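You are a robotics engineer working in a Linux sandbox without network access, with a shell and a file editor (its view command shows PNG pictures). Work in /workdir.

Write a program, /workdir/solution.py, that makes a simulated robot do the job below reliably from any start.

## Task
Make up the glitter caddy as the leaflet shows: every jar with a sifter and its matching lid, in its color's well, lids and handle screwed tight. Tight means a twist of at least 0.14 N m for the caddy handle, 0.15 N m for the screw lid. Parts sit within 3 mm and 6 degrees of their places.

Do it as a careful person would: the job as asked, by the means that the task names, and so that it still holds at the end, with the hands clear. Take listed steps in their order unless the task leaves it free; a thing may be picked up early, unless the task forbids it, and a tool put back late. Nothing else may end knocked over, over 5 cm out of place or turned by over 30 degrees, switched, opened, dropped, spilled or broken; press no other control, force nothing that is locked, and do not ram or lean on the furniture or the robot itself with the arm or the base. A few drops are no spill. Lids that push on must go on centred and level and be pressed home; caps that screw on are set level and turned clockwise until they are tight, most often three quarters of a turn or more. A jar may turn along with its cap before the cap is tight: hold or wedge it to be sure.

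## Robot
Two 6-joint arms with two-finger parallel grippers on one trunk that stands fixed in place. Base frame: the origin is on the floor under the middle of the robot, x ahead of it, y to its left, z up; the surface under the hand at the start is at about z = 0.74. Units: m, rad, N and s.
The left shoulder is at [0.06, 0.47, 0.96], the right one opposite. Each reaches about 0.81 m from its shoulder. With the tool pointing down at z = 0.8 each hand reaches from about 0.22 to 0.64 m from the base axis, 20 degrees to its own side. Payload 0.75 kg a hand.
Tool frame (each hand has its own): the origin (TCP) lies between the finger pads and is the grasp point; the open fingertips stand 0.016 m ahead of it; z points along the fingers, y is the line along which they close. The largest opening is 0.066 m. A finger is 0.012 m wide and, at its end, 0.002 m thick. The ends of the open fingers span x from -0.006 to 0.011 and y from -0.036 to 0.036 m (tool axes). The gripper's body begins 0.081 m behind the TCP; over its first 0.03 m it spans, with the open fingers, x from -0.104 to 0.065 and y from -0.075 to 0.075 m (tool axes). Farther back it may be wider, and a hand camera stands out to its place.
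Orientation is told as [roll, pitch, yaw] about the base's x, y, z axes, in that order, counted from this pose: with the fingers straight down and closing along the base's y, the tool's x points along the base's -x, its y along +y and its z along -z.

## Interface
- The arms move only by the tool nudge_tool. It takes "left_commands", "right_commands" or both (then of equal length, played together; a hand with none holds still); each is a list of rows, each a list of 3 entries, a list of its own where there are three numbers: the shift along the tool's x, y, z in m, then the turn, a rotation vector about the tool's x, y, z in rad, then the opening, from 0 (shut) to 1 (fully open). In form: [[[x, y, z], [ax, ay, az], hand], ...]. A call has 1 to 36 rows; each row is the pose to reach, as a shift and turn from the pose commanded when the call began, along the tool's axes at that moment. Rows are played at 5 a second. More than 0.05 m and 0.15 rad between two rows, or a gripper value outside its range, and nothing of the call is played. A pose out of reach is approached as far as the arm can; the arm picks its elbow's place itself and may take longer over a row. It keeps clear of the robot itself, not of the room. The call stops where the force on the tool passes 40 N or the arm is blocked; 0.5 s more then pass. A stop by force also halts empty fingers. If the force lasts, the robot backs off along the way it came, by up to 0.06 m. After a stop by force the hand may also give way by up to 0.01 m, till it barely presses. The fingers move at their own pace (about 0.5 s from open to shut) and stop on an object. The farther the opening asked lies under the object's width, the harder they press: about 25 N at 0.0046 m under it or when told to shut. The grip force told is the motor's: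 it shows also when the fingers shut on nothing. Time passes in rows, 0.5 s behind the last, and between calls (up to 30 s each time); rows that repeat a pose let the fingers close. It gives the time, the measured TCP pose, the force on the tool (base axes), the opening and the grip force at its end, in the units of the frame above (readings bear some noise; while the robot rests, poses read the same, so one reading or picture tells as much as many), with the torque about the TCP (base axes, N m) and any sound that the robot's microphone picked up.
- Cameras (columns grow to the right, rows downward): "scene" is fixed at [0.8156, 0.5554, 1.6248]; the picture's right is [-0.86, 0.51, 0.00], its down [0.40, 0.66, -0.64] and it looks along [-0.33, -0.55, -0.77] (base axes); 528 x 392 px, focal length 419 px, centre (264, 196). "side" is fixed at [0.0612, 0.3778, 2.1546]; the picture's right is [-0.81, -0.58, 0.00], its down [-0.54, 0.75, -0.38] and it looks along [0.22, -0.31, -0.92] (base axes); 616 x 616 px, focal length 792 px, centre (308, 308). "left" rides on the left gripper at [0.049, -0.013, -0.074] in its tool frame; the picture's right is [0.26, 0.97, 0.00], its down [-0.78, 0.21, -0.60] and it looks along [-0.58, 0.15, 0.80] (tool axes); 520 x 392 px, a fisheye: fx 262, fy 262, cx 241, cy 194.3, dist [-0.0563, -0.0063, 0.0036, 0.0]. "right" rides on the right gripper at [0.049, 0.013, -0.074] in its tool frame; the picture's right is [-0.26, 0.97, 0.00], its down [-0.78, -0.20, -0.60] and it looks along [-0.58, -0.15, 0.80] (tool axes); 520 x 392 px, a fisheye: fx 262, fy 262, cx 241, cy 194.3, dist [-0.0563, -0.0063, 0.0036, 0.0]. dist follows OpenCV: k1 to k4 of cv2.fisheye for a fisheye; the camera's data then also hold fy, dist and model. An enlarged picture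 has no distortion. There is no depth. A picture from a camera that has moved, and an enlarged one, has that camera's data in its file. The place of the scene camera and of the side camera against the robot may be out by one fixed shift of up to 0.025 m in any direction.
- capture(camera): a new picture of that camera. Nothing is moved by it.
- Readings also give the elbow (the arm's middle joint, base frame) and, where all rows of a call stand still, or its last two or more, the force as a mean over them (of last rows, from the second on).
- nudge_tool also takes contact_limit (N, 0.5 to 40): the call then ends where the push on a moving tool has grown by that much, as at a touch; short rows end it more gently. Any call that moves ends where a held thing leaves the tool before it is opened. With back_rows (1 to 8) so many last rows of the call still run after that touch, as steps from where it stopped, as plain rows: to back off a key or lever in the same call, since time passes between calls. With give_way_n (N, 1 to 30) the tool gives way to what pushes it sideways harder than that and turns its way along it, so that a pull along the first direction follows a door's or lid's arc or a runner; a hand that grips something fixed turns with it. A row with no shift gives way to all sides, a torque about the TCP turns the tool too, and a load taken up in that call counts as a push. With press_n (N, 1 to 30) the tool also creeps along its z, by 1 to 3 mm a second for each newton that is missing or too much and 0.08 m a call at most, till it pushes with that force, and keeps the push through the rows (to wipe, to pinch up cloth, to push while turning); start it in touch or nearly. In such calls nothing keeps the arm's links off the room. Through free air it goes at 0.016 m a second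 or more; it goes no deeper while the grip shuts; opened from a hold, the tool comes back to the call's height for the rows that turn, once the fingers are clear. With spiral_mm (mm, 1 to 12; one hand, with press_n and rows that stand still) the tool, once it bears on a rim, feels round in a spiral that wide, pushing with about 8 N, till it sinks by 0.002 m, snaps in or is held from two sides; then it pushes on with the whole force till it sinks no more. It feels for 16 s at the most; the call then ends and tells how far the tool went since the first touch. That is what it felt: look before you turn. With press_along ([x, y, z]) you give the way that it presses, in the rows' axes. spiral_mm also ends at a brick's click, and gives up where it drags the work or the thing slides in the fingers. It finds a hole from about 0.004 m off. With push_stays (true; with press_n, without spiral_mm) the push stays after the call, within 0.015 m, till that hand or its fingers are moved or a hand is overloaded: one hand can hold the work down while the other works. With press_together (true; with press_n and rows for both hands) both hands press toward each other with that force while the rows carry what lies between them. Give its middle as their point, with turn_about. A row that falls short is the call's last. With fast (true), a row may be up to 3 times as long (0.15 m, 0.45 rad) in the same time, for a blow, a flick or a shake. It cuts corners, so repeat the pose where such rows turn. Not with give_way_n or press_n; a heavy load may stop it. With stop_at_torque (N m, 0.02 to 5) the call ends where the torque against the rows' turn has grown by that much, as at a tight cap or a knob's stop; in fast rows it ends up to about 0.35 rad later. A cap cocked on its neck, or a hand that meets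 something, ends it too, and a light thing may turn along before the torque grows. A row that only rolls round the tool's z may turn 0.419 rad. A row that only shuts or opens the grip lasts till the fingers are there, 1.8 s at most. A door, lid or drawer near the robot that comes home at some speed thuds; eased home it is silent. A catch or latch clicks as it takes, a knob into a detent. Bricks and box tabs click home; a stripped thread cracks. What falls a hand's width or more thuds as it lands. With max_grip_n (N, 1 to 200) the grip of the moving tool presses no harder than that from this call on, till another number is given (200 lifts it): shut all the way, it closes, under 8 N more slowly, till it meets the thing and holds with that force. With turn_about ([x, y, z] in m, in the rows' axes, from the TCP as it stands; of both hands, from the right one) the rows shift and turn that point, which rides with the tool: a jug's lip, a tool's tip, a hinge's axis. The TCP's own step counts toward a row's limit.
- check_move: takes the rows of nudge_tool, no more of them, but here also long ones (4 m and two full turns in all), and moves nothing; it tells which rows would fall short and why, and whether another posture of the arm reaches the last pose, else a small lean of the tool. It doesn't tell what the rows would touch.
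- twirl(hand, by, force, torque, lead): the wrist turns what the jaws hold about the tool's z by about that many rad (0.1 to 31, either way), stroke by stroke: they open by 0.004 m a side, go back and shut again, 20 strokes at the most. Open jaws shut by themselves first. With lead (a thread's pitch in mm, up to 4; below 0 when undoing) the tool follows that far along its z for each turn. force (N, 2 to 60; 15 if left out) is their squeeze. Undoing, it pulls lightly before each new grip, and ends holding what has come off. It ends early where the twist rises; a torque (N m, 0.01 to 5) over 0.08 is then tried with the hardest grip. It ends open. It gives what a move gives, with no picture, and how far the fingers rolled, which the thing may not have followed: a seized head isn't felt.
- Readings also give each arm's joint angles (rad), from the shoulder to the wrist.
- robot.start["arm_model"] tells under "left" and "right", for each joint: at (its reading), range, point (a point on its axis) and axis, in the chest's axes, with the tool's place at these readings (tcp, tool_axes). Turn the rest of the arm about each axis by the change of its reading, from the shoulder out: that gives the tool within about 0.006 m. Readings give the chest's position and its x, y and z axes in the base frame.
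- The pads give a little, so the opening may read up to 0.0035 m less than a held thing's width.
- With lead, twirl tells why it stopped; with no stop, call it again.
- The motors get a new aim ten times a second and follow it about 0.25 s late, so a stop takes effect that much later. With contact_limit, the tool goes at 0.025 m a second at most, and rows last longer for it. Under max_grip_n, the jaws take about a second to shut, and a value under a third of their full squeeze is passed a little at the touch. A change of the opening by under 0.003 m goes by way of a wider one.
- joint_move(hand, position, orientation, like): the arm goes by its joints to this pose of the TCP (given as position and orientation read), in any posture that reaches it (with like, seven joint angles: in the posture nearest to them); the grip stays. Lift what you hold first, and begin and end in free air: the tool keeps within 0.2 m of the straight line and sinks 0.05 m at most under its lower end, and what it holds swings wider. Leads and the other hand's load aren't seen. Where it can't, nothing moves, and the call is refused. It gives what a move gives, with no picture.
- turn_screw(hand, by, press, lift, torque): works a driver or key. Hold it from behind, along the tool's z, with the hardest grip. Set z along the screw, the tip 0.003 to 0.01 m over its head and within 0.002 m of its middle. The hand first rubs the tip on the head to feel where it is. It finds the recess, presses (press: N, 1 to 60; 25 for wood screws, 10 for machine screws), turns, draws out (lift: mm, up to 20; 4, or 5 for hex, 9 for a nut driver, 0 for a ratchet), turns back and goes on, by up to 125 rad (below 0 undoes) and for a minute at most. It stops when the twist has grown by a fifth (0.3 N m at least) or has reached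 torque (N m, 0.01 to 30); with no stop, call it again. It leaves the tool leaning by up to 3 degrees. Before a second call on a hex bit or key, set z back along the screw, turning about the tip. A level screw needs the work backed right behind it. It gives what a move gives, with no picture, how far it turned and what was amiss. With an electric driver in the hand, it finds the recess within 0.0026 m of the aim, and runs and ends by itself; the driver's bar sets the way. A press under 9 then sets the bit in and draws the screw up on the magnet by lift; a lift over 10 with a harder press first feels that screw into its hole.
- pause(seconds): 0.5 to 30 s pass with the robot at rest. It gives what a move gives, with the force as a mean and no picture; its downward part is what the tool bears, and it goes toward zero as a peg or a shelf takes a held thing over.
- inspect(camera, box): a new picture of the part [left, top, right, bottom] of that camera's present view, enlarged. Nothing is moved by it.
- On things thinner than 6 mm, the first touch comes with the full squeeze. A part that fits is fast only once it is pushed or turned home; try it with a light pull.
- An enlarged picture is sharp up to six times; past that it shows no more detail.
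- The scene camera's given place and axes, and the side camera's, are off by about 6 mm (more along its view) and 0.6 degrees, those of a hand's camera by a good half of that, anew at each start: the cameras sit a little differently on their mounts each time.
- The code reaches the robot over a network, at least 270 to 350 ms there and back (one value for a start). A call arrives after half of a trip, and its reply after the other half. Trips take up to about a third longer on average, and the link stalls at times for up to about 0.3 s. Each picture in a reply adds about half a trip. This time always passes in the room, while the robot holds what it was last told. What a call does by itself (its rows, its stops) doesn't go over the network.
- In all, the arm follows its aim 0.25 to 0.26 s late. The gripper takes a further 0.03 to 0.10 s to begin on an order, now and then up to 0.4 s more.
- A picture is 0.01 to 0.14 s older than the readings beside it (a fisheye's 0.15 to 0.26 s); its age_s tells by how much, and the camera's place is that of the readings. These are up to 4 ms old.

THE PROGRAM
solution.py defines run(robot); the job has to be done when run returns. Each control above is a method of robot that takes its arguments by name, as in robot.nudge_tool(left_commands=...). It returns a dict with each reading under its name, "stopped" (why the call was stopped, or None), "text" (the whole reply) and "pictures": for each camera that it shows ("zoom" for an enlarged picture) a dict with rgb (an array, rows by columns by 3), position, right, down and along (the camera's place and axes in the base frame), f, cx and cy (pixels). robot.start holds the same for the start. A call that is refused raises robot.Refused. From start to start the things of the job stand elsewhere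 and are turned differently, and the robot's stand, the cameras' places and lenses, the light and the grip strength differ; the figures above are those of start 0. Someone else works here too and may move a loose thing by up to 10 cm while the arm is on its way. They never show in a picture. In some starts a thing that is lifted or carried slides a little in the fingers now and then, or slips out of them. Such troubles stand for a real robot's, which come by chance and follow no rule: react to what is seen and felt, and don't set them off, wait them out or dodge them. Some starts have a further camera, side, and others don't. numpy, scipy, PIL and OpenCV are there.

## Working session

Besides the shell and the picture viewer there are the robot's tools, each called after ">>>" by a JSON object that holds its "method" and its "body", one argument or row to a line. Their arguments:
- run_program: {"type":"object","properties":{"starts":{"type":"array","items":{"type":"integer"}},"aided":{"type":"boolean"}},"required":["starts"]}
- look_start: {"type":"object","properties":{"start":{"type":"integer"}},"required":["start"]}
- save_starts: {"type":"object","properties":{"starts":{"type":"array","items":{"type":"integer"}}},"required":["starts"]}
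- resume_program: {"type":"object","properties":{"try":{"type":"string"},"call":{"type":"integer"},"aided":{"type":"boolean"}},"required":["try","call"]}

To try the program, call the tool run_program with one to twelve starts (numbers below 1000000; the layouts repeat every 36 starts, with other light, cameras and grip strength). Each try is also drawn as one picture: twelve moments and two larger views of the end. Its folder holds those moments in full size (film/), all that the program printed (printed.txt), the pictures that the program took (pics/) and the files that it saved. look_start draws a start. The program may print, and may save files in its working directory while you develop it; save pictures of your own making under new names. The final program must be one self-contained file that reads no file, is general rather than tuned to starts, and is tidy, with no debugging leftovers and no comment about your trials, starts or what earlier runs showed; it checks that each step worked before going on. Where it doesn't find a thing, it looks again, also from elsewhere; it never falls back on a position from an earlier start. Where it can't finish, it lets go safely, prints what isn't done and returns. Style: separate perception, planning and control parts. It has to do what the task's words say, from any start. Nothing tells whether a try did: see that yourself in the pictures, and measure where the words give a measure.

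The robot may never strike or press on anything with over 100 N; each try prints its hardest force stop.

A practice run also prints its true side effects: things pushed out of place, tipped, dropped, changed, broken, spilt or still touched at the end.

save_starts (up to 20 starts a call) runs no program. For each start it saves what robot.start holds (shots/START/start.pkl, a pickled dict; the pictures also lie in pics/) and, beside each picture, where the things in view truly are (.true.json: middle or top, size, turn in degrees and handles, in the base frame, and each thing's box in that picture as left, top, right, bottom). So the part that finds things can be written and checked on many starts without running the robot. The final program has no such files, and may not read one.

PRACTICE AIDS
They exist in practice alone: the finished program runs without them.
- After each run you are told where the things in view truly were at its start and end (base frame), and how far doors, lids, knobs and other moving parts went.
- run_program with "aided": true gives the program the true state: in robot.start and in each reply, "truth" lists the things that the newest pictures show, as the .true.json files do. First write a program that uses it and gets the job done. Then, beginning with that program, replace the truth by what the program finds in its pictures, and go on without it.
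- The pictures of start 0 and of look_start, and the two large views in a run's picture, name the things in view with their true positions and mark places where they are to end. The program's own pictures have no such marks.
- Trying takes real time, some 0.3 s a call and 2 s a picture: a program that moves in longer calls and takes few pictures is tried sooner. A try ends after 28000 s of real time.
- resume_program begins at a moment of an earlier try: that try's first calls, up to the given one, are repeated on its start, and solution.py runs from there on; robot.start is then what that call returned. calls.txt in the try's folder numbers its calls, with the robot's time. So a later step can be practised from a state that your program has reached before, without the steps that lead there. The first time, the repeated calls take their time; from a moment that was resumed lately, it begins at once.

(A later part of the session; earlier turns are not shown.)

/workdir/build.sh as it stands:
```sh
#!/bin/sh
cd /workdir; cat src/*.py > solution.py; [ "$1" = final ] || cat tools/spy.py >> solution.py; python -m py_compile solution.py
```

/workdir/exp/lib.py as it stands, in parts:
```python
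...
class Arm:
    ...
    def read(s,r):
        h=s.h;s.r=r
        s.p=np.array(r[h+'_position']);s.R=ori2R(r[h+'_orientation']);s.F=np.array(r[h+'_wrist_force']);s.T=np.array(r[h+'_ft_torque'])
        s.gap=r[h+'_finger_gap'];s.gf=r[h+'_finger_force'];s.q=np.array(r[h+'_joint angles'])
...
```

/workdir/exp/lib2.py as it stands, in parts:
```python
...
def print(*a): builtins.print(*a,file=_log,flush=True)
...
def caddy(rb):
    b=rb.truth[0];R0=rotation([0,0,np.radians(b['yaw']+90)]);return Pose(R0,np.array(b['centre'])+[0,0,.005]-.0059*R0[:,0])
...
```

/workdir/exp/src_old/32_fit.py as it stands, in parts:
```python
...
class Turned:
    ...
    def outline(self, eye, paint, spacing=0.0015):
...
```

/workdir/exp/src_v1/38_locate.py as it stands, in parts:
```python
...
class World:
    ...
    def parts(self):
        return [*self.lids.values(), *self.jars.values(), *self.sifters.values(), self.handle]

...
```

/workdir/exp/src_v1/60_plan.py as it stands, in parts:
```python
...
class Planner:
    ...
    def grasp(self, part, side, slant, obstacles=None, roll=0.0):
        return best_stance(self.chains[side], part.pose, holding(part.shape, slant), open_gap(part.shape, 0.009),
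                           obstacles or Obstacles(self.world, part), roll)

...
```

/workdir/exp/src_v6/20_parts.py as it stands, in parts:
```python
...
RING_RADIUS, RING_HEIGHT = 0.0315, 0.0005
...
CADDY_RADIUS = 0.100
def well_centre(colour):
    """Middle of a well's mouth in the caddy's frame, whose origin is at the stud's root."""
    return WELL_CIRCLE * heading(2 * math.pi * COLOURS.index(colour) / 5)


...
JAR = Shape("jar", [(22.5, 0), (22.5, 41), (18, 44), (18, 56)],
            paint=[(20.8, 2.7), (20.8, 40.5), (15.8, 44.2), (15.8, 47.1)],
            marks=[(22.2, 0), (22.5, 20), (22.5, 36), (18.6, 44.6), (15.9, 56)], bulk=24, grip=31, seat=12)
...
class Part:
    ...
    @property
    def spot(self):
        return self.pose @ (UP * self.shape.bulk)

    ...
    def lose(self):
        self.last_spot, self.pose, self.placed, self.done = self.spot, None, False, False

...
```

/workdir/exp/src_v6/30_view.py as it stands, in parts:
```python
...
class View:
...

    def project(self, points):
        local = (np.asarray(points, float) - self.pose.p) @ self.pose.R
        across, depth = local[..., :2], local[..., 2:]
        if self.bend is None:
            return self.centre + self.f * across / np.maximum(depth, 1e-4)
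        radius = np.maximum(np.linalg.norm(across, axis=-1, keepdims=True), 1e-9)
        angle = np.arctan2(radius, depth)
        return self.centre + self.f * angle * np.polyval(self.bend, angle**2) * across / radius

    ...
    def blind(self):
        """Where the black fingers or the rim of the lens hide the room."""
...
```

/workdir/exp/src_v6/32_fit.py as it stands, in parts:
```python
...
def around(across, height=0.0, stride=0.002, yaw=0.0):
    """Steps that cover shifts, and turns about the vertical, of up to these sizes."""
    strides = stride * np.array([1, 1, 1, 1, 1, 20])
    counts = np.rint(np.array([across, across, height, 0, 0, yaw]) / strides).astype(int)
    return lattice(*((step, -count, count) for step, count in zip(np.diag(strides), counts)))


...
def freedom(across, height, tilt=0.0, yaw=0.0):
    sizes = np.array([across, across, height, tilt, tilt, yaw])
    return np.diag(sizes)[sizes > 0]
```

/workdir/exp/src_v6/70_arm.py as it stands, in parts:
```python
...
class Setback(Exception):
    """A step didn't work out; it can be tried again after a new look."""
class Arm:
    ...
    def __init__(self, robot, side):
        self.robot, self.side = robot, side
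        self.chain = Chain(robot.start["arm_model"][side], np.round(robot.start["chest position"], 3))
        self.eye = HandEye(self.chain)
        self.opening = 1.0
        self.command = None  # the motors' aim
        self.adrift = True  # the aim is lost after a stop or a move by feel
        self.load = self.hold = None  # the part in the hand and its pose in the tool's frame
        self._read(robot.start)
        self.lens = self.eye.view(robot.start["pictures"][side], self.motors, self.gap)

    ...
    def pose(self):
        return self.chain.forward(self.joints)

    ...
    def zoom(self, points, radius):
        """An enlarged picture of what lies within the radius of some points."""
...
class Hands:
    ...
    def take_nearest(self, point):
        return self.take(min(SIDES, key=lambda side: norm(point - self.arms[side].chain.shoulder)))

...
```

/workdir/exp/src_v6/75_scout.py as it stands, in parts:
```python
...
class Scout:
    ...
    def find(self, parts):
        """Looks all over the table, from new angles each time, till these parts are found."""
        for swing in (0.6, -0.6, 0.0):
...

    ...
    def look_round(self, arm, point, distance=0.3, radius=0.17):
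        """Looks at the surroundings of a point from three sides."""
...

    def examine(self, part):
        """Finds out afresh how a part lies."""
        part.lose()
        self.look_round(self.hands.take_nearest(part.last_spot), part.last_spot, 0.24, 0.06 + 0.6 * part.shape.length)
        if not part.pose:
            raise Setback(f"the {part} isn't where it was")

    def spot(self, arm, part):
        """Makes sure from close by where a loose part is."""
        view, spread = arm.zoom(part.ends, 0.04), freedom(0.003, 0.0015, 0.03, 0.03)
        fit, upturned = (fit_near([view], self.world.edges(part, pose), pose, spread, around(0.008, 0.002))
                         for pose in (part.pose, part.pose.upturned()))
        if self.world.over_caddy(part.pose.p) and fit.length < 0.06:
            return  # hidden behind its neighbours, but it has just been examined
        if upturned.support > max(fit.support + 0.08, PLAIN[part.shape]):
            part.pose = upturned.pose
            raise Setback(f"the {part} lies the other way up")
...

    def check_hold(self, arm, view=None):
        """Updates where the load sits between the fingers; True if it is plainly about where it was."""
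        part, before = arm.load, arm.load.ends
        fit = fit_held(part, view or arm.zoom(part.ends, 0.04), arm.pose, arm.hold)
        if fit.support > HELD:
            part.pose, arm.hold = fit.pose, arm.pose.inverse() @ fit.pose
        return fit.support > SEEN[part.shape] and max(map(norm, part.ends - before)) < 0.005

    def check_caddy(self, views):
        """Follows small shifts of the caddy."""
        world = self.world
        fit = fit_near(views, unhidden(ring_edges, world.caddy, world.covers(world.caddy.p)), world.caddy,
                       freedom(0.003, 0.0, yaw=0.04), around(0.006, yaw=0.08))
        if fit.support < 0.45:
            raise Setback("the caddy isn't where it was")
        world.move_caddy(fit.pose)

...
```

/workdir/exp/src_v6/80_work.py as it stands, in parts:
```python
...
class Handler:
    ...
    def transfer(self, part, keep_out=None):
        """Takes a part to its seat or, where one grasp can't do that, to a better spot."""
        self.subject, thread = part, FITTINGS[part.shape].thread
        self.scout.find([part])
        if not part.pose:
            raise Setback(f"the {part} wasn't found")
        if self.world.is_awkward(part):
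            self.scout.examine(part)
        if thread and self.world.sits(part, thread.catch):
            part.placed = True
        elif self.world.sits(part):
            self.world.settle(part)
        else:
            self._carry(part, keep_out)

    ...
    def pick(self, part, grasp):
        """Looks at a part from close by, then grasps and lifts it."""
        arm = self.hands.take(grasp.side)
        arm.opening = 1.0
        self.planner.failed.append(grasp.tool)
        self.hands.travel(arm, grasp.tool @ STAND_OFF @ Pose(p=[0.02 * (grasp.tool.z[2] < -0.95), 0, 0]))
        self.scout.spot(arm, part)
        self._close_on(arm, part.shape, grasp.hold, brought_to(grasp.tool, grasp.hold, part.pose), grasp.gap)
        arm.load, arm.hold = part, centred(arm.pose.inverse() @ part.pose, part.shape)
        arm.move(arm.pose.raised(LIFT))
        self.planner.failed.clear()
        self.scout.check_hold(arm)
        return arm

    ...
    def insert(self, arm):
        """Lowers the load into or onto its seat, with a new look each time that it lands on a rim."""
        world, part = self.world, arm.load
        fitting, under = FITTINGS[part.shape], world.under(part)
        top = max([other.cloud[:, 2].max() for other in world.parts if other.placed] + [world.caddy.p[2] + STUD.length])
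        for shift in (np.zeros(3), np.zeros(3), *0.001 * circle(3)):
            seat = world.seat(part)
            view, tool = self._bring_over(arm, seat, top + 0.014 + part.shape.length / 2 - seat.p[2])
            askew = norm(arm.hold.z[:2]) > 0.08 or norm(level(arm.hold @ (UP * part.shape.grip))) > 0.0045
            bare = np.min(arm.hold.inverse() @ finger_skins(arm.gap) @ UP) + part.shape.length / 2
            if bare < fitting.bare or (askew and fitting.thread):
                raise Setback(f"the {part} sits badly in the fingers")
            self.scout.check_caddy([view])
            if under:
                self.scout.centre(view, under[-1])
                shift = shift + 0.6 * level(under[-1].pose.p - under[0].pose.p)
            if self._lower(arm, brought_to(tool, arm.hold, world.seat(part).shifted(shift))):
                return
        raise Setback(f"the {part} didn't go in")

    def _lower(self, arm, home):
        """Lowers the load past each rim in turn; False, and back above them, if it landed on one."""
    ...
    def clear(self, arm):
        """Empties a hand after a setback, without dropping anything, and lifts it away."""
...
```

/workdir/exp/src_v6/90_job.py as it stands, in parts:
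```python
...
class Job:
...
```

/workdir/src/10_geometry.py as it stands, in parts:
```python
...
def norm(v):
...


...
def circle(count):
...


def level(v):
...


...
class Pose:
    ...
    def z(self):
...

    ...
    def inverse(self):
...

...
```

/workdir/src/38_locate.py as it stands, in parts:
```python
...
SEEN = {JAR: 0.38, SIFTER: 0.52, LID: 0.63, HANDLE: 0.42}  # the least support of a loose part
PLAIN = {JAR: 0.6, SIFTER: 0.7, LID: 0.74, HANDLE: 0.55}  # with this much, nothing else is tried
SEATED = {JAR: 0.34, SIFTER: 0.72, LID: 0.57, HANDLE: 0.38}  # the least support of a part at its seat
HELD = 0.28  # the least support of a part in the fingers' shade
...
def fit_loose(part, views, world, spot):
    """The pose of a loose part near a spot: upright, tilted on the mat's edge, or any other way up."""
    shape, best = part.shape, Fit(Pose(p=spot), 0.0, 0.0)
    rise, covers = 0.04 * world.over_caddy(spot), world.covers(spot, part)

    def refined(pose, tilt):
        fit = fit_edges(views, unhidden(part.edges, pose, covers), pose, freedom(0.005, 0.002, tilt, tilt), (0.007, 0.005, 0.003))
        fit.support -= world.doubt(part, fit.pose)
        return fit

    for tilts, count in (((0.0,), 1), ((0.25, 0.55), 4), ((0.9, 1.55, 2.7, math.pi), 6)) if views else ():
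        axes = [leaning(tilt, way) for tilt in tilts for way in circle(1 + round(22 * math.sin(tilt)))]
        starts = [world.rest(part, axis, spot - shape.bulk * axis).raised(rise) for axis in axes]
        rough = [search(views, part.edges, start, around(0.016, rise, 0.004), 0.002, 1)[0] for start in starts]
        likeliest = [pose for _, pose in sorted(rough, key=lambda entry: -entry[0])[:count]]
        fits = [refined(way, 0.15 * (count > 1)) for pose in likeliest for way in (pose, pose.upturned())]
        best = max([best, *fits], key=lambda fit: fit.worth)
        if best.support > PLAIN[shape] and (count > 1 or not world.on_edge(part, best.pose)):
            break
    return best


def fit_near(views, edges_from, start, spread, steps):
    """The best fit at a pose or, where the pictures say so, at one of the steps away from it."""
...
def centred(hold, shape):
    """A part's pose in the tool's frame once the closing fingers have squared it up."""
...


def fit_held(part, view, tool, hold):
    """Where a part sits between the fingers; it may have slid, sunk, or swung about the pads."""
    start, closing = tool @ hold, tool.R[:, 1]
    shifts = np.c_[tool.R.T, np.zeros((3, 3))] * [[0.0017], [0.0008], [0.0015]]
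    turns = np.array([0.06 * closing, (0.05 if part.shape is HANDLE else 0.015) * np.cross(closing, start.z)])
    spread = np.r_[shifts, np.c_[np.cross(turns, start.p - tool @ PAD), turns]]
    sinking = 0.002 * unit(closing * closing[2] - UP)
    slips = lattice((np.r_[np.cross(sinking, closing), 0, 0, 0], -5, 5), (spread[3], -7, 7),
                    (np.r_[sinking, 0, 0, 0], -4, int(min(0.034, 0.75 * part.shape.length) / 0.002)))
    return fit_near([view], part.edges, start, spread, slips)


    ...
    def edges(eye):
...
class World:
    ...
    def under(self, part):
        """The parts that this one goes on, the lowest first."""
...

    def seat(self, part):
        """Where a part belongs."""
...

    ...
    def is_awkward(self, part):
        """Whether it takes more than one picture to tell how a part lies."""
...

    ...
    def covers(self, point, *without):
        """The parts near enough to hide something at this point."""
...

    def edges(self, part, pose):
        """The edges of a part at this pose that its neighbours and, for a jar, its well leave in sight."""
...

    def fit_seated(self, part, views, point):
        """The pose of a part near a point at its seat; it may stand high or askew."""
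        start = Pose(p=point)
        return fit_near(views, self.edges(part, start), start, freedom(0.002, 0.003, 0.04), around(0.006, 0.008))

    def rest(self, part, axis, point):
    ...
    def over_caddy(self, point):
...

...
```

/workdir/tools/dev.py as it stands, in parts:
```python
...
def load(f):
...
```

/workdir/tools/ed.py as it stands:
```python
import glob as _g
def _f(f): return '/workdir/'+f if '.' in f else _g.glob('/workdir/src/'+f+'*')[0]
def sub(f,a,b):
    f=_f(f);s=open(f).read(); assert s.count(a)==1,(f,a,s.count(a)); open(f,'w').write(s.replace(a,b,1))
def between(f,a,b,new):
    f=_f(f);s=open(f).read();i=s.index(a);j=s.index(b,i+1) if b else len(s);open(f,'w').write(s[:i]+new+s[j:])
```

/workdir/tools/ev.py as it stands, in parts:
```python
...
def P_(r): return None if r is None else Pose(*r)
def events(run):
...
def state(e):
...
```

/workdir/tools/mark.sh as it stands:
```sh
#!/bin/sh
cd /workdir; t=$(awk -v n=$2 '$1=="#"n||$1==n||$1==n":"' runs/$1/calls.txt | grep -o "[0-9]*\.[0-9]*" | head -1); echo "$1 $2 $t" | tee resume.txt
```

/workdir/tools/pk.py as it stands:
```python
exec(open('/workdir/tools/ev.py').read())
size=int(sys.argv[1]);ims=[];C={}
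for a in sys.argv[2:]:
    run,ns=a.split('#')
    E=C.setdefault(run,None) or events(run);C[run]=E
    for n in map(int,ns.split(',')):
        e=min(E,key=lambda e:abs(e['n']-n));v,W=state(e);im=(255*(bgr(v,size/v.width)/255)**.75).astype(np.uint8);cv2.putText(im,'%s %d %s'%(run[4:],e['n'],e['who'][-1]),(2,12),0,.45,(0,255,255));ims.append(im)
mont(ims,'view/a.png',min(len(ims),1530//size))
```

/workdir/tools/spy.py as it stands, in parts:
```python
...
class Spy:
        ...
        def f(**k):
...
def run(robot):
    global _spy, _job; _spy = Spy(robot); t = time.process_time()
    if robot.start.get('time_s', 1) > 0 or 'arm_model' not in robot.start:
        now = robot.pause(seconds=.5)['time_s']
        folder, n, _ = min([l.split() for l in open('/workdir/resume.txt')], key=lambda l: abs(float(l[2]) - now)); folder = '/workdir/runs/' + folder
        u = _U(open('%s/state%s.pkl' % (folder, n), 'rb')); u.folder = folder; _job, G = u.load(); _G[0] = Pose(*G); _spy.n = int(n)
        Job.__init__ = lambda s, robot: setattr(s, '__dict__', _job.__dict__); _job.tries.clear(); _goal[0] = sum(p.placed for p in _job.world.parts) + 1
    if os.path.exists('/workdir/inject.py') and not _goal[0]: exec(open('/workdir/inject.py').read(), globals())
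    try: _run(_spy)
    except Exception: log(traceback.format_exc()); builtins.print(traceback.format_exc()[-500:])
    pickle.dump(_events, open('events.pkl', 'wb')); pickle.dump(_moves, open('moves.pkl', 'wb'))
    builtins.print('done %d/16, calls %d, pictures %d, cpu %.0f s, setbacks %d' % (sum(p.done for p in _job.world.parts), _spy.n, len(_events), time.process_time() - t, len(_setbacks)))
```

```bash
cd /workdir && python - <<'EOF'
exec(open('tools/ed.py').read())
sub('30_','''    def project(self, points):
''','''    def without(self, outlines):
        """A copy that is also blind between two outlines."""
        view = copy.copy(self)
        view.blind = cv2.fillPoly(self.blind.copy(), list(np.int32(self.project(outlines))), 1)
        return view

    def project(self, points):
''')
sub('38_','''    def fit_seated(self, part, views, point):
''','''    def unringed(self, views, part, point):
        """For a jar near the caddy: the views without the edge of its ring, which is easily taken for its outline."""
        if part.shape is not JAR or norm(level(point - self.caddy.p)) > 1.6 * CADDY_RADIUS:
            return views
        band = self.caddy @ (well_centre(part.paint) + np.multiply.outer([RING_RADIUS, RING_RADIUS + 0.006], circle(48)))
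        return [view.without(band) for view in views]

    def fit_seated(self, part, views, point):
''')
between('75_','    def check_hold(','    def check_caddy(','''    def check_hold(self, arm, view=None):
        """Updates where the load sits between the fingers; True if it is plainly about where it was."""
        part, before = arm.load, arm.load.ends
        views = self.world.unringed([view or arm.zoom(part.ends, 0.04)], part, part.pose.p)
        fit = max((fit_held(part, views, arm.pose, hold) for hold in {arm.first_hold, arm.hold}), key=lambda fit: fit.worth)
        if fit.support > HELD:
            part.pose, arm.hold = fit.pose, arm.pose.inverse() @ fit.pose
        return fit.support > SEEN[part.shape] and max(map(norm, part.ends - before)) < 0.005

''')
sub('38_','def fit_held(part, view, tool, hold):','def fit_held(part, views, tool, hold):')
sub('38_','return fit_near([view], part.edges, start, spread, slips)','return fit_near(views, part.edges, start, spread, slips)')
EOF
cat > exp/seat3.py <<'EOF'
exec(open('/workdir/tools/ev.py').read())
def d(W,part,f):
    m=W.seat(part).inverse()@f.pose;return '%.2f %s t%.0f'%(f.support,np.round(m.p*1000),np.degrees(math.acos(min(1,m.z[2]))))
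A=[];B=[]
for run in sorted(os.path.basename(r) for r in glob.glob('/workdir/runs/04[78]_*')):
    E=events(run)
    for i,e in enumerate(E):
        if e['who'][-1] in('_finish',):
            v,W=state(e);tool=P_(e['tool'])
            j=[x for x in E[:i] if x['load'] is not None][-1]['load'];part=W.parts[j]
            if part.shape is not JAR: continue
            a,b=W.fit_seated(part,[v],part.pose.p),W.fit_seated(part,W.unringed([v],part,part.pose.p),part.pose.p)
            A.append((a.support,*(a.pose.p-W.seat(part).p)*1000));B.append((b.support,*(b.pose.p-W.seat(part).p)*1000))
            if norm(a.pose.p-b.pose.p)>.0015 or min(a.support,b.support)<.62: print(run,e['n'],part.paint,d(W,part,a),'->',d(W,part,b),flush=True)
print(np.mean(A,0),np.std(A,0),np.mean(B,0),np.std(B,0))
EOF
python exp/seat3.py; python tools/pk.py 380 "047_start378#222"
```

```text
047_start378 222 gold 0.41 [0. 0. 0.] t1 -> 0.42 [0. 0. 0.] t1
047_start380 301 gold 0.60 [-0.  0. -1.] t1 -> 0.66 [-0.  0. -1.] t1
047_start391 215 green 0.81 [-2.  2.  2.] t2 -> 0.90 [-1.  1.  0.] t1
048_start743 315 blue 0.41 [ 2. -4. -0.] t1 -> 0.43 [ 1. -4.  0.] t1
048_start753 234 gold 0.56 [ 0.  0. -0.] t1 -> 0.59 [ 0.  0. -0.] t1
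[ 0.79  0.25 -0.08 -0.02] [0.13 0.91 1.18 0.88] [ 0.86  0.22 -0.11 -0.04] [0.15 0.96 1.2  0.9 ]
```

```bash
cd /workdir && python - <<'EOF'
exec(open('tools/ed.py').read())
sub('70_','''        self.load = self.hold = None  # the part in the hand and its pose in the tool's frame
''','''        self.load = None  # the part in the hand
        self.hold = self.first_hold = None  # its pose in the tool's frame, now and when it was picked up
''')
sub('80_','''        arm.load, arm.hold = part, centred(arm.pose.inverse() @ part.pose, part.shape)
''','''        arm.hold = arm.first_hold = centred(arm.pose.inverse() @ part.pose, part.shape)
        arm.load = part
''')
sub('38_','''        return fit_near(views, self.edges(part, start), start, freedom(0.002, 0.003, 0.04), around(0.006, 0.008))
''','''        return fit_near(self.unringed(views, part, point), self.edges(part, start), start,
                        freedom(0.002, 0.003, 0.04), around(0.006, 0.008))
''')
sub('38_','SEATED = {JAR: 0.34,','SEATED = {JAR: 0.55,')
sub('38_','''    rise, covers = 0.04 * world.over_caddy(spot), world.covers(spot, part)
''','''    views, rise, covers = world.unringed(views, part, spot), 0.04 * world.over_caddy(spot), world.covers(spot, part)
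''')
between('75_','    def examine(','    def spot(','''    def examine(self, part):
        """Finds out afresh, from close by, how a part lies."""
        part.lose()
        self.look_round(self.hands.take_nearest(part.last_spot), part.last_spot, 0.24, 0.06 + 0.6 * part.shape.length)

    def locate(self, part):
        """Makes sure that it is known how a part lies, well enough to plan its grasp."""
        if not part.pose and part.last_spot is not None and self.world.over_caddy(part.last_spot):
            self.examine(part)
        self.find([part])
        if part.pose and self.world.is_awkward(part):
            self.examine(part)
        if not part.pose:
            raise Setback(f"the {part} wasn't found")

''')
sub('20_','self.last_spot, self.pose, self.placed, self.done = self.spot,','self.last_spot, self.pose, self.placed, self.done = self.whereabouts,')
between('80_','        self.scout.find([part])\n','        if thread and self.world.sits','        self.scout.locate(part)\n')
sub('tools/spy.py',"    if os.path.exists('/workdir/inject.py') and not _goal[0]","    if os.path.exists('/workdir/hook.py') and _goal[0]: exec(open('/workdir/hook.py').read(), globals())\n    if os.path.exists('/workdir/inject.py') and not _goal[0]")
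EOF
cat > hook.py <<'EOF'
_job.world.jars[3].lose(); _goal[0] -= 1; Job.TRIES = 6
EOF
./build.sh; tools/mark.sh 048_start743 315; cat resume.txt
```

```text
048_start743 315 582.7
048_start743 315 582.7
```

>>> {"method": "resume_program", "body": {
  "try": "048_start743",
  "call": 315,
  "aided": true
}}

```text
start 743: the program ran to its end; ended at 732 s after 55 calls; force stops 0; side effects: none; picture: runs/049_start743/film.png
truly, at the start (base frame, m): caddy base middle [0.536, -0.05, 0.765], turned -90.0 degrees; sifter middle [0.476, 0.292, 0.756], turned 50.0 degrees; sealed glitter jar middle [0.371, 0.231, 0.776], turned -98.0 degrees; sifter middle [0.595, -0.236, 0.756], turned 104.0 degrees; sealed glitter jar middle [0.523, 0.096, 0.776], turned 108.0 degrees; sifter middle [0.404, -0.022, 0.756], turned 92.0 degrees; sealed glitter jar middle [0.467, 0.201, 0.776], turned -38.0 degrees; sifter middle [0.503, -0.245, 0.756], turned -7.0 degrees; sealed glitter jar middle [0.601, 0.317, 0.776], turned 85.0 degrees; sifter middle [0.539, -0.536, 0.748], turned 113.0 degrees; sealed glitter jar middle [0.314, 0.083, 0.772], turned -111.0 degrees; caddy handle middle [0.403, -0.541, 0.754], turned -174.0 degrees; screw lid middle [0.51, -0.427, 0.759], turned 159.0 degrees; screw lid middle [0.653, -0.338, 0.759], turned -50.0 degrees; screw lid middle [0.417, -0.195, 0.759], turned -6.0 degrees; screw lid middle [0.319, -0.212, 0.756], turned -97.0 degrees
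truly, at the end (base frame, m): caddy base middle [0.426, -0.114, 0.765], turned -90.0 degrees; sifter middle [0.476, 0.292, 0.756], turned 50.0 degrees; sealed glitter jar middle [0.482, -0.115, 0.782], turned -116.0 degrees; sifter middle [0.595, -0.236, 0.756], turned 104.0 degrees; sealed glitter jar middle [0.523, 0.096, 0.776], turned 108.0 degrees; sifter middle [0.494, -0.323, 0.756], turned 62.0 degrees; sealed glitter jar middle [0.467, 0.201, 0.776], turned -38.0 degrees; sifter middle [0.503, -0.245, 0.756], turned -7.0 degrees; sealed glitter jar middle [0.369, -0.151, 0.782], turned 55.0 degrees; sifter middle [0.539, -0.536, 0.748], turned 113.0 degrees; sealed glitter jar middle [0.439, -0.174, 0.782], turned -158.0 degrees; caddy handle middle [0.403, -0.541, 0.754], turned -174.0 degrees; screw lid middle [0.51, -0.427, 0.759], turned 159.0 degrees; screw lid middle [0.653, -0.338, 0.759], turned -50.0 degrees; screw lid middle [0.417, -0.286, 0.759], turned 132.0 degrees; screw lid middle [0.364, -0.354, 0.759], turned -6.0 degrees
Stopped: enough. Not done: lid for the pink well, lid for the gold well, lid for the green well, lid for the blue well, lid for the purple well, jar for the gold well, jar for the green well, sifter for the purple well, sifter for the green well, sifter for the blue well, sifter for the gold well, sifter for the pink well, handle
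done 3/16, calls 369, pictures 17, cpu 56 s, setbacks 1
```

```bash
cd /workdir && grep -v "nudge\|joint" runs/049_start743/log.txt | cut -c1-170
```

```text
STEP #315 find first look
  #318 zoom ['sweep', 'look']
  #320 zoom ['sweep', 'look']
  #322 zoom ['sweep', 'look']
  #324 zoom ['sweep', 'look']
  #327 zoom ['sweep', 'look']
  #329 zoom ['sweep', 'look']
  #331 zoom ['sweep', 'look']
  #333 zoom ['sweep', 'look']
  #335 zoom ['sweep', 'look']
  #337 zoom ['sweep', 'look']
  # loose blue jar 0.43 vis 3.0 [ 687.7 -109.8  775.6] ax[-3.  -7.3  6.1]
  # loose blue jar 0.35 vis 2.4 [726.6 435.  763.2] ax[10.   0.2  0.1]
  # loose blue jar 0.30 vis 2.8 [707.2 305.3 772.7] ax[-16.8 -29.9]
  # loose blue jar 0.50 vis 1.2 [ 358.9 -152.1  784.3] ax[-9.7 -0.3  2.3]
  # loose blue jar 0.55 vis 1.3 [ 359.  -152.1  783.9] ax[-9.8  0.   2.2]
  # loose blue jar 0.00 vis 0.0 [360. -75. 845.] ax[0. 0.]
  # loose blue jar 0.37 vis 1.4 [ 365.3 -162.2  787.4] ax[ 1.6 -8.3  5.4]
STOCK pink lid [ 510.  -424.3  760.5] ax[0. 0.] TRUE d[-1.1  0.1 -1.5] tilt 0 yaw 159.0
STOCK gold lid [ 652.7 -334.7  759.7] ax[0. 0.] TRUE d[-1.3  0.4 -0.7] tilt 0 yaw -50.0
STOCK green lid [ 416.  -284.6  759.6] ax[-0.3  0. ] TRUE d[-0.9  0.9 -0.6] tilt 0 yaw 132.0
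STOCK blue lid [ 363.6 -352.5  759.5] ax[-0.4 -0.1] TRUE d[-1.1  0.5 -0.5] tilt 0 yaw -6.0
STOCK purple lid [ 646.7 -461.3  759.6] ax[0. 0.] 
STOCK gold jar [519.2  98.  776.6] ax[0. 0.] TRUE d[-0.4  0.9 -0.6] tilt 0 yaw 108.0
STOCK green jar [462.6 201.5 777.3] ax[0. 0.] TRUE d[-0.4  2.1 -1.3] tilt 0 yaw -38.0
STOCK blue jar [ 359.  -152.1  783.9] ax[-9.8  0.   2.2] TRUE d[ 9.3 -8.9  3.1] tilt 55 yaw -57.0
STOCK white sifter [ 539.7 -533.5  749. ] ax[0. 0.] TRUE d[-1.1  0.5 -1. ] tilt 0 yaw 113.0
STOCK white sifter [471.3 292.9 757.7] ax[0. 0.] TRUE d[-0.5  1.8 -1.7] tilt 0 yaw 50.0
STOCK white sifter [ 593.5 -233.5  756. ] ax[0. 0.] TRUE d[-0.7  0.8  0. ] tilt 0 yaw 104.0
STOCK white sifter [ 501.2 -242.9  756.5] ax[0. 0.] TRUE d[-0.3  0.7 -0.5] tilt 0 yaw -7.0
STOCK white sifter [ 493.7 -320.4  754.7] ax[-0.5  0. ] TRUE d[-1.4  0.1  1.3] tilt 0 yaw 62.0
STOCK brown handle [ 403.1 -539.5  755. ] ax[  0.8 -10.    0.6] TRUE d[-0.6  0.8 -1. ] tilt 85 yaw -174.0
STEP #337 transfer jar for the blue well
  #339 zoom ['_views_round', 'look']
  #341 zoom ['_views_round', 'look']
  #343 zoom ['_views_round', 'look']
  # loose blue jar 0.52 vis 2.2 [ 368.5 -161.9  787. ] ax[ 0.7 -8.1  5.8]
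  # loose blue jar 0.29 vis 2.5 [ 365.9 -153.   783.9] ax[ 2.7 32.3]
  # loose blue jar 0.52 vis 2.2 [ 368.5 -161.9  787. ] ax[ 0.7 -8.1  5.8]
  # loose blue jar 0.43 vis 2.2 [ 369.  -162.   785.4] ax[ 0.8 -8.   5.9]
ROUND blue lid [ 363.6 -352.5  759.5] ax[-0.4 -0.1] TRUE d[-1.1  0.5 -0.5] tilt 0 yaw -6.0
ROUND blue jar [ 368.5 -161.9  787. ] ax[ 0.7 -8.1  5.8] TRUE d[-0.2  0.9 -0. ] tilt 55 yaw -57.0
PICK t657 blue jar for the blue well [ 368.5 -161.9  787. ] ax[ 0.7 -8.1  5.8] right cost 0.3/0.6 slant 20 gap 63 seat
  #345 zoom ['pick', 'spot']
 spot sup 0.46 vis 1.00 [ 368.4 -161.8  787.5] ax[ 0.7 -8.3  5.6] TRUE d[-0.   0.8 -0.5] tilt 55 yaw -57.0
 lined [-0.1 -3.   2.2]
  #354 zoom ['pick', 'check_hold']
 hold sup 0.69 vis 0.70 grip pt [-0.3 -0.1  7.7] ax [19.7 -0. ] [ 367.7 -163.1  840.8] ax[ 0.7 -8.2  5.7] TRUE d[-0.3  2.1 -0.8] tilt 54 yaw -58.0
  #357 zoom ['insert', '_bring_over']
 hold sup 0.60 vis 0.66 grip pt [-0.3 -0.1  7.8] ax [19.3  0.1] [ 348.4 -165.8  846.4] ax[-0.1  0.6] TRUE d[-0.   0.7 -1.4] tilt 0 yaw 54.0
 caddy sup 0.86 vis 0.65 step [ 1.8 -1.9  0.  -0.1] TRUE d[-0.1  1.3  0.   0.1]
 lined [ 0.1 -0.2  1.4]
 inserted [-0.7 -0.3  0.7] TRUE d[-0.3  0.9 -0.7] tilt 0 yaw 55.0
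  #368 zoom ['set_in', '_finish']
 caddy sup 0.88 vis 0.87 step [-0.2  0.2  0.   0.1] TRUE d[0.  1.1 0.  0. ]
 measure jar sup 0.92 vis 0.86 [0.1 0.2 0. ] ax[-0.2 -0.1] TRUE d[-0.9  0.2 -0. ] tilt 0 yaw 55.0
STEP #368 transfer jar for the gold well
SETBACK #368 enough sup 0.92 vis 0.86
```

```bash
cd /workdir && rm hook.py && python - <<'EOF'
exec(open('tools/ed.py').read())
sub('80_','''                return
        raise Setback(f"the {part} didn't go in")
''','''                return
        self.clear(arm)
        self.subject = under[-1] if under else None  # what it goes into may be out of place
        if under:
            under[-1].lose()
        raise Setback(f"the {part} didn't go in")
''')
EOF
./build.sh
```

```text
(no output)
```

>>> {"method": "run_program", "body": {
  "starts": [757,758,762,763,764,765]
}}

```text
start 757: the program ran to its end; ended at 3469 s after 1384 calls; force stops 0; side effects: none; picture: runs/050_start757/film.png
truly, at the start (base frame, m): caddy base middle [0.536, -0.05, 0.765], turned -90.0 degrees; sifter middle [0.634, 0.337, 0.756], turned 12.0 degrees; sealed glitter jar middle [0.532, 0.394, 0.773], turned 149.0 degrees; sifter middle [0.632, 0.104, 0.756], turned -124.0 degrees; sealed glitter jar middle [0.38, -0.007, 0.776], turned 25.0 degrees; sifter middle [0.326, 0.093, 0.753], turned 57.0 degrees; sealed glitter jar middle [0.366, 0.202, 0.776], turned -56.0 degrees; sifter middle [0.304, -0.167, 0.748], turned -167.0 degrees; sealed glitter jar middle [0.486, 0.298, 0.776], turned 47.0 degrees; sifter middle [0.367, -0.475, 0.756], turned -66.0 degrees; sealed glitter jar middle [0.532, 0.154, 0.776], turned 113.0 degrees; caddy handle middle [0.469, -0.286, 0.804], turned -78.0 degrees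; screw lid middle [0.558, -0.488, 0.757], turned 57.0 degrees; screw lid middle [0.408, -0.296, 0.759], turned 91.0 degrees; screw lid middle [0.345, -0.253, 0.759], turned -7.0 degrees; screw lid middle [0.541, -0.39, 0.759], turned -136.0 degrees
truly, at the end (base frame, m): caddy base middle [0.452, -0.129, 0.765], turned -93.0 degrees; sifter middle [0.47, -0.069, 0.812], turned -21.0 degrees; sealed glitter jar middle [0.532, -0.259, 0.77], turned 76.0 degrees; sifter middle [0.394, -0.162, 0.812], turned -82.0 degrees; sealed glitter jar middle [0.469, -0.07, 0.782], turned 49.0 degrees; sifter middle [0.399, -0.092, 0.812], turned 9.0 degrees; sealed glitter jar middle [0.399, -0.091, 0.782], turned -74.0 degrees; sifter middle [0.563, -0.266, 0.769], turned 48.0 degrees; sealed glitter jar middle [0.393, -0.162, 0.782], turned -1.0 degrees; sifter middle [0.461, -0.187, 0.812], turned -38.0 degrees; sealed glitter jar middle [0.462, -0.187, 0.782], turned 51.0 degrees; caddy handle middle [0.469, -0.286, 0.804], turned -78.0 degrees; screw lid middle [0.564, -0.267, 0.77], turned 74.0 degrees; screw lid middle [0.469, -0.07, 0.811], turned -161.0 degrees; screw lid middle [0.345, -0.253, 0.759], turned -7.0 degrees; screw lid middle [0.541, -0.39, 0.759], turned -136.0 degrees
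Stopped: too many tries with the sifter for the pink well. Not done: lid for the pink well, lid for the green well, lid for the blue well, lid for the purple well, sifter for the pink well, handle
done 10/16, calls 1384, pictures 532, cpu 1268 s, setbacks 15

start 758: the program ran to its end; ended at 1359 s after 681 calls; force stops 0; side effects: none; picture: runs/050_start758/film.png
truly, at the start (base frame, m): caddy base middle [0.502, 0.011, 0.765], turned 100.0 degrees; sifter middle [0.58, 0.373, 0.756], turned 78.0 degrees; sealed glitter jar middle [0.475, 0.305, 0.776], turned -1.0 degrees; sifter middle [0.538, 0.194, 0.756], turned 125.0 degrees; sealed glitter jar middle [0.328, 0.178, 0.776], turned -64.0 degrees; sifter middle [0.341, 0.101, 0.756], turned 8.0 degrees; sealed glitter jar middle [0.375, 0.429, 0.776], turned -102.0 degrees; sifter middle [0.275, -0.097, 0.752], turned -19.0 degrees; sealed glitter jar middle [0.549, 0.277, 0.776], turned 96.0 degrees; sifter middle [0.478, -0.355, 0.756], turned -11.0 degrees; sealed glitter jar middle [0.316, 0.291, 0.776], turned -147.0 degrees; caddy handle middle [0.585, -0.206, 0.804], turned -2.0 degrees; screw lid middle [0.304, -0.197, 0.759], turned -91.0 degrees; screw lid middle [0.678, -0.254, 0.751], turned 163.0 degrees; screw lid middle [0.457, -0.251, 0.759], turned 124.0 degrees; screw lid middle [0.516, -0.441, 0.756], turned -22.0 degrees
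truly, at the end (base frame, m): caddy base middle [0.371, -0.077, 0.765], turned 98.0 degrees; sifter middle [0.316, -0.083, 0.812], turned -91.0 degrees; sealed glitter jar middle [0.316, -0.083, 0.782], turned -155.0 degrees; sifter middle [0.423, -0.033, 0.812], turned 71.0 degrees; sealed glitter jar middle [0.367, -0.135, 0.782], turned 69.0 degrees; sifter middle [0.35, -0.019, 0.812], turned -30.0 degrees; sealed glitter jar middle [0.433, -0.103, 0.782], turned -1.0 degrees; sifter middle [0.367, -0.135, 0.812], turned -140.0 degrees; sealed glitter jar middle [0.423, -0.032, 0.782], turned 42.0 degrees; sifter middle [0.433, -0.103, 0.812], turned -80.0 degrees; sealed glitter jar middle [0.351, -0.019, 0.782], turned 161.0 degrees; caddy handle middle [0.377, -0.076, 0.826], turned 172.0 degrees; screw lid middle [0.316, -0.083, 0.811], turned -131.0 degrees; screw lid middle [0.367, -0.135, 0.811], turned -156.0 degrees; screw lid middle [0.433, -0.103, 0.811], turned 102.0 degrees; screw lid middle [0.423, -0.032, 0.811], turned 66.0 degrees
done 16/16, calls 681, pictures 132, cpu 51 s, setbacks 0

start 762: the program ran to its end; ended at 2477 s after 1090 calls; force stops 0; side effects: none; picture: runs/050_start762/film.png
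truly, at the start (base frame, m): caddy base middle [0.516, -0.038, 0.765], turned 87.0 degrees; sifter middle [0.385, 0.288, 0.756], turned -166.0 degrees; sealed glitter jar middle [0.536, 0.331, 0.776], turned -111.0 degrees; sifter middle [0.319, 0.279, 0.749], turned 88.0 degrees; sealed glitter jar middle [0.34, 0.15, 0.776], turned 7.0 degrees; sifter middle [0.493, -0.321, 0.756], turned 167.0 degrees; sealed glitter jar middle [0.46, 0.426, 0.768], turned -29.0 degrees; sifter middle [0.336, -0.335, 0.756], turned 16.0 degrees; sealed glitter jar middle [0.313, 0.341, 0.772], turned -165.0 degrees; sifter middle [0.496, -0.199, 0.756], turned 175.0 degrees; sealed glitter jar middle [0.569, 0.196, 0.776], turned -72.0 degrees; caddy handle middle [0.44, -0.472, 0.804], turned -120.0 degrees; screw lid middle [0.51, -0.55, 0.751], turned 13.0 degrees; screw lid middle [0.33, -0.236, 0.758], turned 156.0 degrees; screw lid middle [0.37, -0.168, 0.759], turned 170.0 degrees; screw lid middle [0.498, -0.407, 0.759], turned 108.0 degrees
truly, at the end (base frame, m): caddy base middle [0.422, -0.108, 0.765], turned 85.0 degrees; sifter middle [0.367, -0.103, 0.812], turned -84.0 degrees; sealed glitter jar middle [0.367, -0.103, 0.782], turned -27.0 degrees; sifter middle [0.413, -0.048, 0.812], turned 72.0 degrees; sealed glitter jar middle [0.405, -0.164, 0.782], turned 52.0 degrees; sifter middle [0.475, -0.148, 0.812], turned 40.0 degrees; sealed glitter jar middle [0.475, -0.148, 0.782], turned 127.0 degrees; sifter middle [0.482, -0.076, 0.812], turned 45.0 degrees; sealed glitter jar middle [0.481, -0.075, 0.782], turned 59.0 degrees; sifter middle [0.406, -0.165, 0.812], turned 28.0 degrees; sealed glitter jar middle [0.414, -0.048, 0.782], turned 155.0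 degrees; caddy handle middle [0.428, -0.108, 0.826], turned 82.0 degrees; screw lid middle [0.367, -0.103, 0.811], turned -109.0 degrees; screw lid middle [0.405, -0.164, 0.811], turned 46.0 degrees; screw lid middle [0.475, -0.148, 0.811], turned -144.0 degrees; screw lid middle [0.481, -0.075, 0.811], turned 88.0 degrees
done 16/16, calls 1090, pictures 190, cpu 68 s, setbacks 4

start 763: the program ran to its end; ended at 1326 s after 688 calls; force stops 0; side effects: none; picture: runs/050_start763/film.png
truly, at the start (base frame, m): caddy base middle [0.536, -0.05, 0.765], turned -90.0 degrees; sifter middle [0.56, 0.242, 0.756], turned -94.0 degrees; sealed glitter jar middle [0.486, 0.138, 0.776], turned 165.0 degrees; sifter middle [0.325, 0.12, 0.752], turned 102.0 degrees; sealed glitter jar middle [0.528, 0.443, 0.768], turned -165.0 degrees; sifter middle [0.626, 0.097, 0.756], turned 51.0 degrees; sealed glitter jar middle [0.341, 0.374, 0.776], turned 128.0 degrees; sifter middle [0.466, -0.405, 0.756], turned 54.0 degrees; sealed glitter jar middle [0.63, 0.227, 0.776], turned 164.0 degrees; sifter middle [0.681, -0.353, 0.749], turned 3.0 degrees; sealed glitter jar middle [0.35, 0.297, 0.776], turned 76.0 degrees; caddy handle middle [0.303, -0.276, 0.796], turned -117.0 degrees; screw lid middle [0.386, -0.321, 0.759], turned 159.0 degrees; screw lid middle [0.422, -0.221, 0.759], turned 71.0 degrees; screw lid middle [0.339, -0.416, 0.759], turned 34.0 degrees; screw lid middle [0.535, -0.489, 0.757], turned 72.0 degrees
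truly, at the end (base frame, m): caddy base middle [0.424, -0.121, 0.765], turned -90.0 degrees; sifter middle [0.44, -0.061, 0.812], turned 117.0 degrees; sealed glitter jar middle [0.482, -0.122, 0.782], turned 35.0 degrees; sifter middle [0.369, -0.084, 0.812], turned 63.0 degrees; sealed glitter jar middle [0.44, -0.062, 0.782], turned 36.0 degrees; sifter middle [0.369, -0.155, 0.812], turned -95.0 degrees; sealed glitter jar middle [0.37, -0.084, 0.782], turned 82.0 degrees; sifter middle [0.482, -0.122, 0.812], turned -16.0 degrees; sealed glitter jar middle [0.369, -0.156, 0.782], turned 37.0 degrees; sifter middle [0.438, -0.18, 0.812], turned -64.0 degrees; sealed glitter jar middle [0.438, -0.18, 0.782], turned -81.0 degrees; caddy handle middle [0.418, -0.121, 0.826], turned 43.0 degrees; screw lid middle [0.482, -0.122, 0.811], turned 115.0 degrees; screw lid middle [0.44, -0.062, 0.811], turned -17.0 degrees; screw lid middle [0.37, -0.084, 0.811], turned 92.0 degrees; screw lid middle [0.369, -0.156, 0.811], turned 87.0 degrees
done 16/16, calls 688, pictures 150, cpu 56 s, setbacks 0

start 764: the program ran to its end; ended at 1629 s after 746 calls; force stops 0; side effects: none; picture: runs/050_start764/film.png
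truly, at the start (base frame, m): caddy base middle [0.486, -0.008, 0.765], turned 70.0 degrees; sifter middle [0.457, 0.421, 0.756], turned -15.0 degrees; sealed glitter jar middle [0.542, 0.329, 0.776], turned -105.0 degrees; sifter middle [0.382, -0.169, 0.756], turned -56.0 degrees; sealed glitter jar middle [0.387, 0.176, 0.776], turned -102.0 degrees; sifter middle [0.306, 0.064, 0.756], turned 75.0 degrees; sealed glitter jar middle [0.344, 0.258, 0.776], turned -169.0 degrees; sifter middle [0.569, -0.267, 0.756], turned -162.0 degrees; sealed glitter jar middle [0.456, 0.252, 0.776], turned 24.0 degrees; sifter middle [0.307, -0.255, 0.756], turned -144.0 degrees; sealed glitter jar middle [0.386, 0.378, 0.776], turned -48.0 degrees; caddy handle middle [0.323, -0.373, 0.804], turned -178.0 degrees; screw lid middle [0.401, -0.289, 0.759], turned -164.0 degrees; screw lid middle [0.34, -0.438, 0.757], turned 66.0 degrees; screw lid middle [0.47, -0.185, 0.759], turned -142.0 degrees; screw lid middle [0.477, -0.409, 0.759], turned -72.0 degrees
truly, at the end (base frame, m): caddy base middle [0.384, -0.056, 0.765], turned 64.0 degrees; sifter middle [0.333, -0.031, 0.812], turned -177.0 degrees; sealed glitter jar middle [0.333, -0.031, 0.782], turned 108.0 degrees; sifter middle [0.451, -0.046, 0.812], turned 10.0 degrees; sealed glitter jar middle [0.346, -0.102, 0.782], turned -57.0 degrees; sifter middle [0.398, 0.004, 0.812], turned 37.0 degrees; sealed glitter jar middle [0.419, -0.112, 0.782], turned 11.0 degrees; sifter middle [0.419, -0.111, 0.812], turned -162.0 degrees; sealed glitter jar middle [0.451, -0.046, 0.782], turned -161.0 degrees; sifter middle [0.345, -0.102, 0.812], turned -68.0 degrees; sealed glitter jar middle [0.397, 0.004, 0.782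], turned -115.0 degrees; caddy handle middle [0.389, -0.058, 0.826], turned 9.0 degrees; screw lid middle [0.333, -0.031, 0.811], turned 177.0 degrees; screw lid middle [0.346, -0.102, 0.811], turned -93.0 degrees; screw lid middle [0.419, -0.112, 0.811], turned -103.0 degrees; screw lid middle [0.451, -0.046, 0.811], turned 27.0 degrees
done 16/16, calls 746, pictures 150, cpu 109 s, setbacks 3

start 765: the program ran to its end; ended at 1656 s after 806 calls; force stops 0; side effects: none; picture: runs/050_start765/film.png
truly, at the start (base frame, m): caddy base middle [0.486, 0.0, 0.765], turned -90.0 degrees; sifter middle [0.421, 0.361, 0.756], turned 28.0 degrees; sealed glitter jar middle [0.526, 0.35, 0.776], turned 116.0 degrees; sifter middle [0.269, -0.219, 0.749], turned 44.0 degrees; sealed glitter jar middle [0.431, 0.446, 0.773], turned 27.0 degrees; sifter middle [0.269, 0.196, 0.749], turned -80.0 degrees; sealed glitter jar middle [0.469, 0.256, 0.776], turned 111.0 degrees; sifter middle [0.546, -0.289, 0.756], turned 6.0 degrees; sealed glitter jar middle [0.333, 0.272, 0.776], turned 101.0 degrees; sifter middle [0.385, -0.227, 0.756], turned -14.0 degrees; sealed glitter jar middle [0.354, 0.402, 0.776], turned -107.0 degrees; caddy handle middle [0.607, -0.387, 0.804], turned -73.0 degrees; screw lid middle [0.431, -0.29, 0.759], turned -169.0 degrees; screw lid middle [0.538, -0.411, 0.759], turned 59.0 degrees; screw lid middle [0.324, -0.028, 0.759], turned -116.0 degrees; screw lid middle [0.625, -0.265, 0.757], turned -161.0 degrees
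truly, at the end (base frame, m): caddy base middle [0.384, -0.077, 0.765], turned -92.0 degrees; sifter middle [0.4, -0.019, 0.812], turned 107.0 degrees; sealed glitter jar middle [0.441, -0.078, 0.782], turned -8.0 degrees; sifter middle [0.327, -0.111, 0.812], turned -64.0 degrees; sealed glitter jar middle [0.4, -0.019, 0.782], turned 77.0 degrees; sifter middle [0.329, -0.038, 0.812], turned -42.0 degrees; sealed glitter jar middle [0.33, -0.038, 0.782], turned 63.0 degrees; sifter middle [0.396, -0.137, 0.812], turned 13.0 degrees; sealed glitter jar middle [0.327, -0.111, 0.782], turned -6.0 degrees; sifter middle [0.441, -0.078, 0.812], turned -88.0 degrees; sealed glitter jar middle [0.396, -0.136, 0.782], turned 69.0 degrees; caddy handle middle [0.378, -0.077, 0.826], turned 119.0 degrees; screw lid middle [0.441, -0.078, 0.811], turned 167.0 degrees; screw lid middle [0.4, -0.019, 0.811], turned -151.0 degrees; screw lid middle [0.33, -0.038, 0.811], turned 71.0 degrees; screw lid middle [0.327, -0.111, 0.811], turned -93.0 degrees
done 16/16, calls 806, pictures 163, cpu 151 s, setbacks 3
```

```bash
cd /workdir; grep "SETBACK\|PICK t.* lid" runs/050_start757/log.txt | cut -c1-170; for s in 762 764 765; do echo $s; grep -h SETBACK runs/050_start$s/log.txt; done
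```

```text
PICK t714 gold lid for the gold well [ 403.6 -298.9  760.6] ax[0. 0.] right cost 0.0/0.0 slant 0 gap 64 seat
PICK t834 pink lid for the pink well [ 552.2 -490.4  756.3] ax[ -0.1 -16.2] right cost 0.1/0.1 slant 0 gap 64 seat
SETBACK #474 the lid for the pink well sits badly in the fingers sup 0.90 vis 0.53
PICK t899 pink lid for the pink well [ 547.7 -267.3  759.9] ax[-1.   0.4] right cost 0.0/0.0 slant 0 gap 64 seat
SETBACK #516 the sifter for the pink well isn't where it was sup 0.85 vis 0.72
SETBACK #525 the lid for the pink well isn't where it was sup 0.29 vis 0.86
SETBACK #603 the sifter for the pink well wasn't found sup 0.13 vis 3.67
SETBACK #681 the sifter for the pink well wasn't found sup 0.13 vis 3.61
SETBACK #759 the sifter for the pink well wasn't found sup 0.13 vis 3.62
SETBACK #837 the sifter for the pink well wasn't found sup 0.13 vis 3.62
SETBACK #915 the sifter for the pink well wasn't found sup 0.13 vis 3.61
SETBACK #993 the sifter for the pink well wasn't found sup 0.13 vis 3.63
SETBACK #1071 the sifter for the pink well wasn't found sup 0.13 vis 3.62
SETBACK #1149 the sifter for the pink well wasn't found sup 0.13 vis 3.64
SETBACK #1227 the sifter for the pink well wasn't found sup 0.13 vis 3.63
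SETBACK #1305 the sifter for the pink well wasn't found sup 0.12 vis 3.62
SETBACK #1383 the sifter for the pink well wasn't found sup 0.13 vis 3.58
SETBACK #1383 too many tries with the sifter for the pink well sup 0.13 vis 3.58
762
SETBACK #185 the jar for the blue well can't be set down as it is held sup 1.11 vis 0.41
SETBACK #398 the sifter for the purple well sits badly in the fingers sup 0.72 vis 0.62
SETBACK #733 the lid for the pink well didn't get tight sup 0.85 vis 0.76
SETBACK #844 the lid for the pink well didn't get tight sup 0.83 vis 0.78
764
SETBACK #112 the jar for the green well isn't where it was sup 0.47 vis 0.91
SETBACK #255 the sifter for the blue well isn't where it was sup 0.68 vis 1.00
SETBACK #415 the lid for the blue well sits badly in the fingers sup 0.96 vis 0.60
765
SETBACK #111 the jar for the purple well isn't where it was sup 0.51 vis 0.89
SETBACK #201 the jar for the gold well isn't where it was sup 0.46 vis 0.82
SETBACK #428 the lid for the gold well didn't go in sup 0.80 vis 0.74
```

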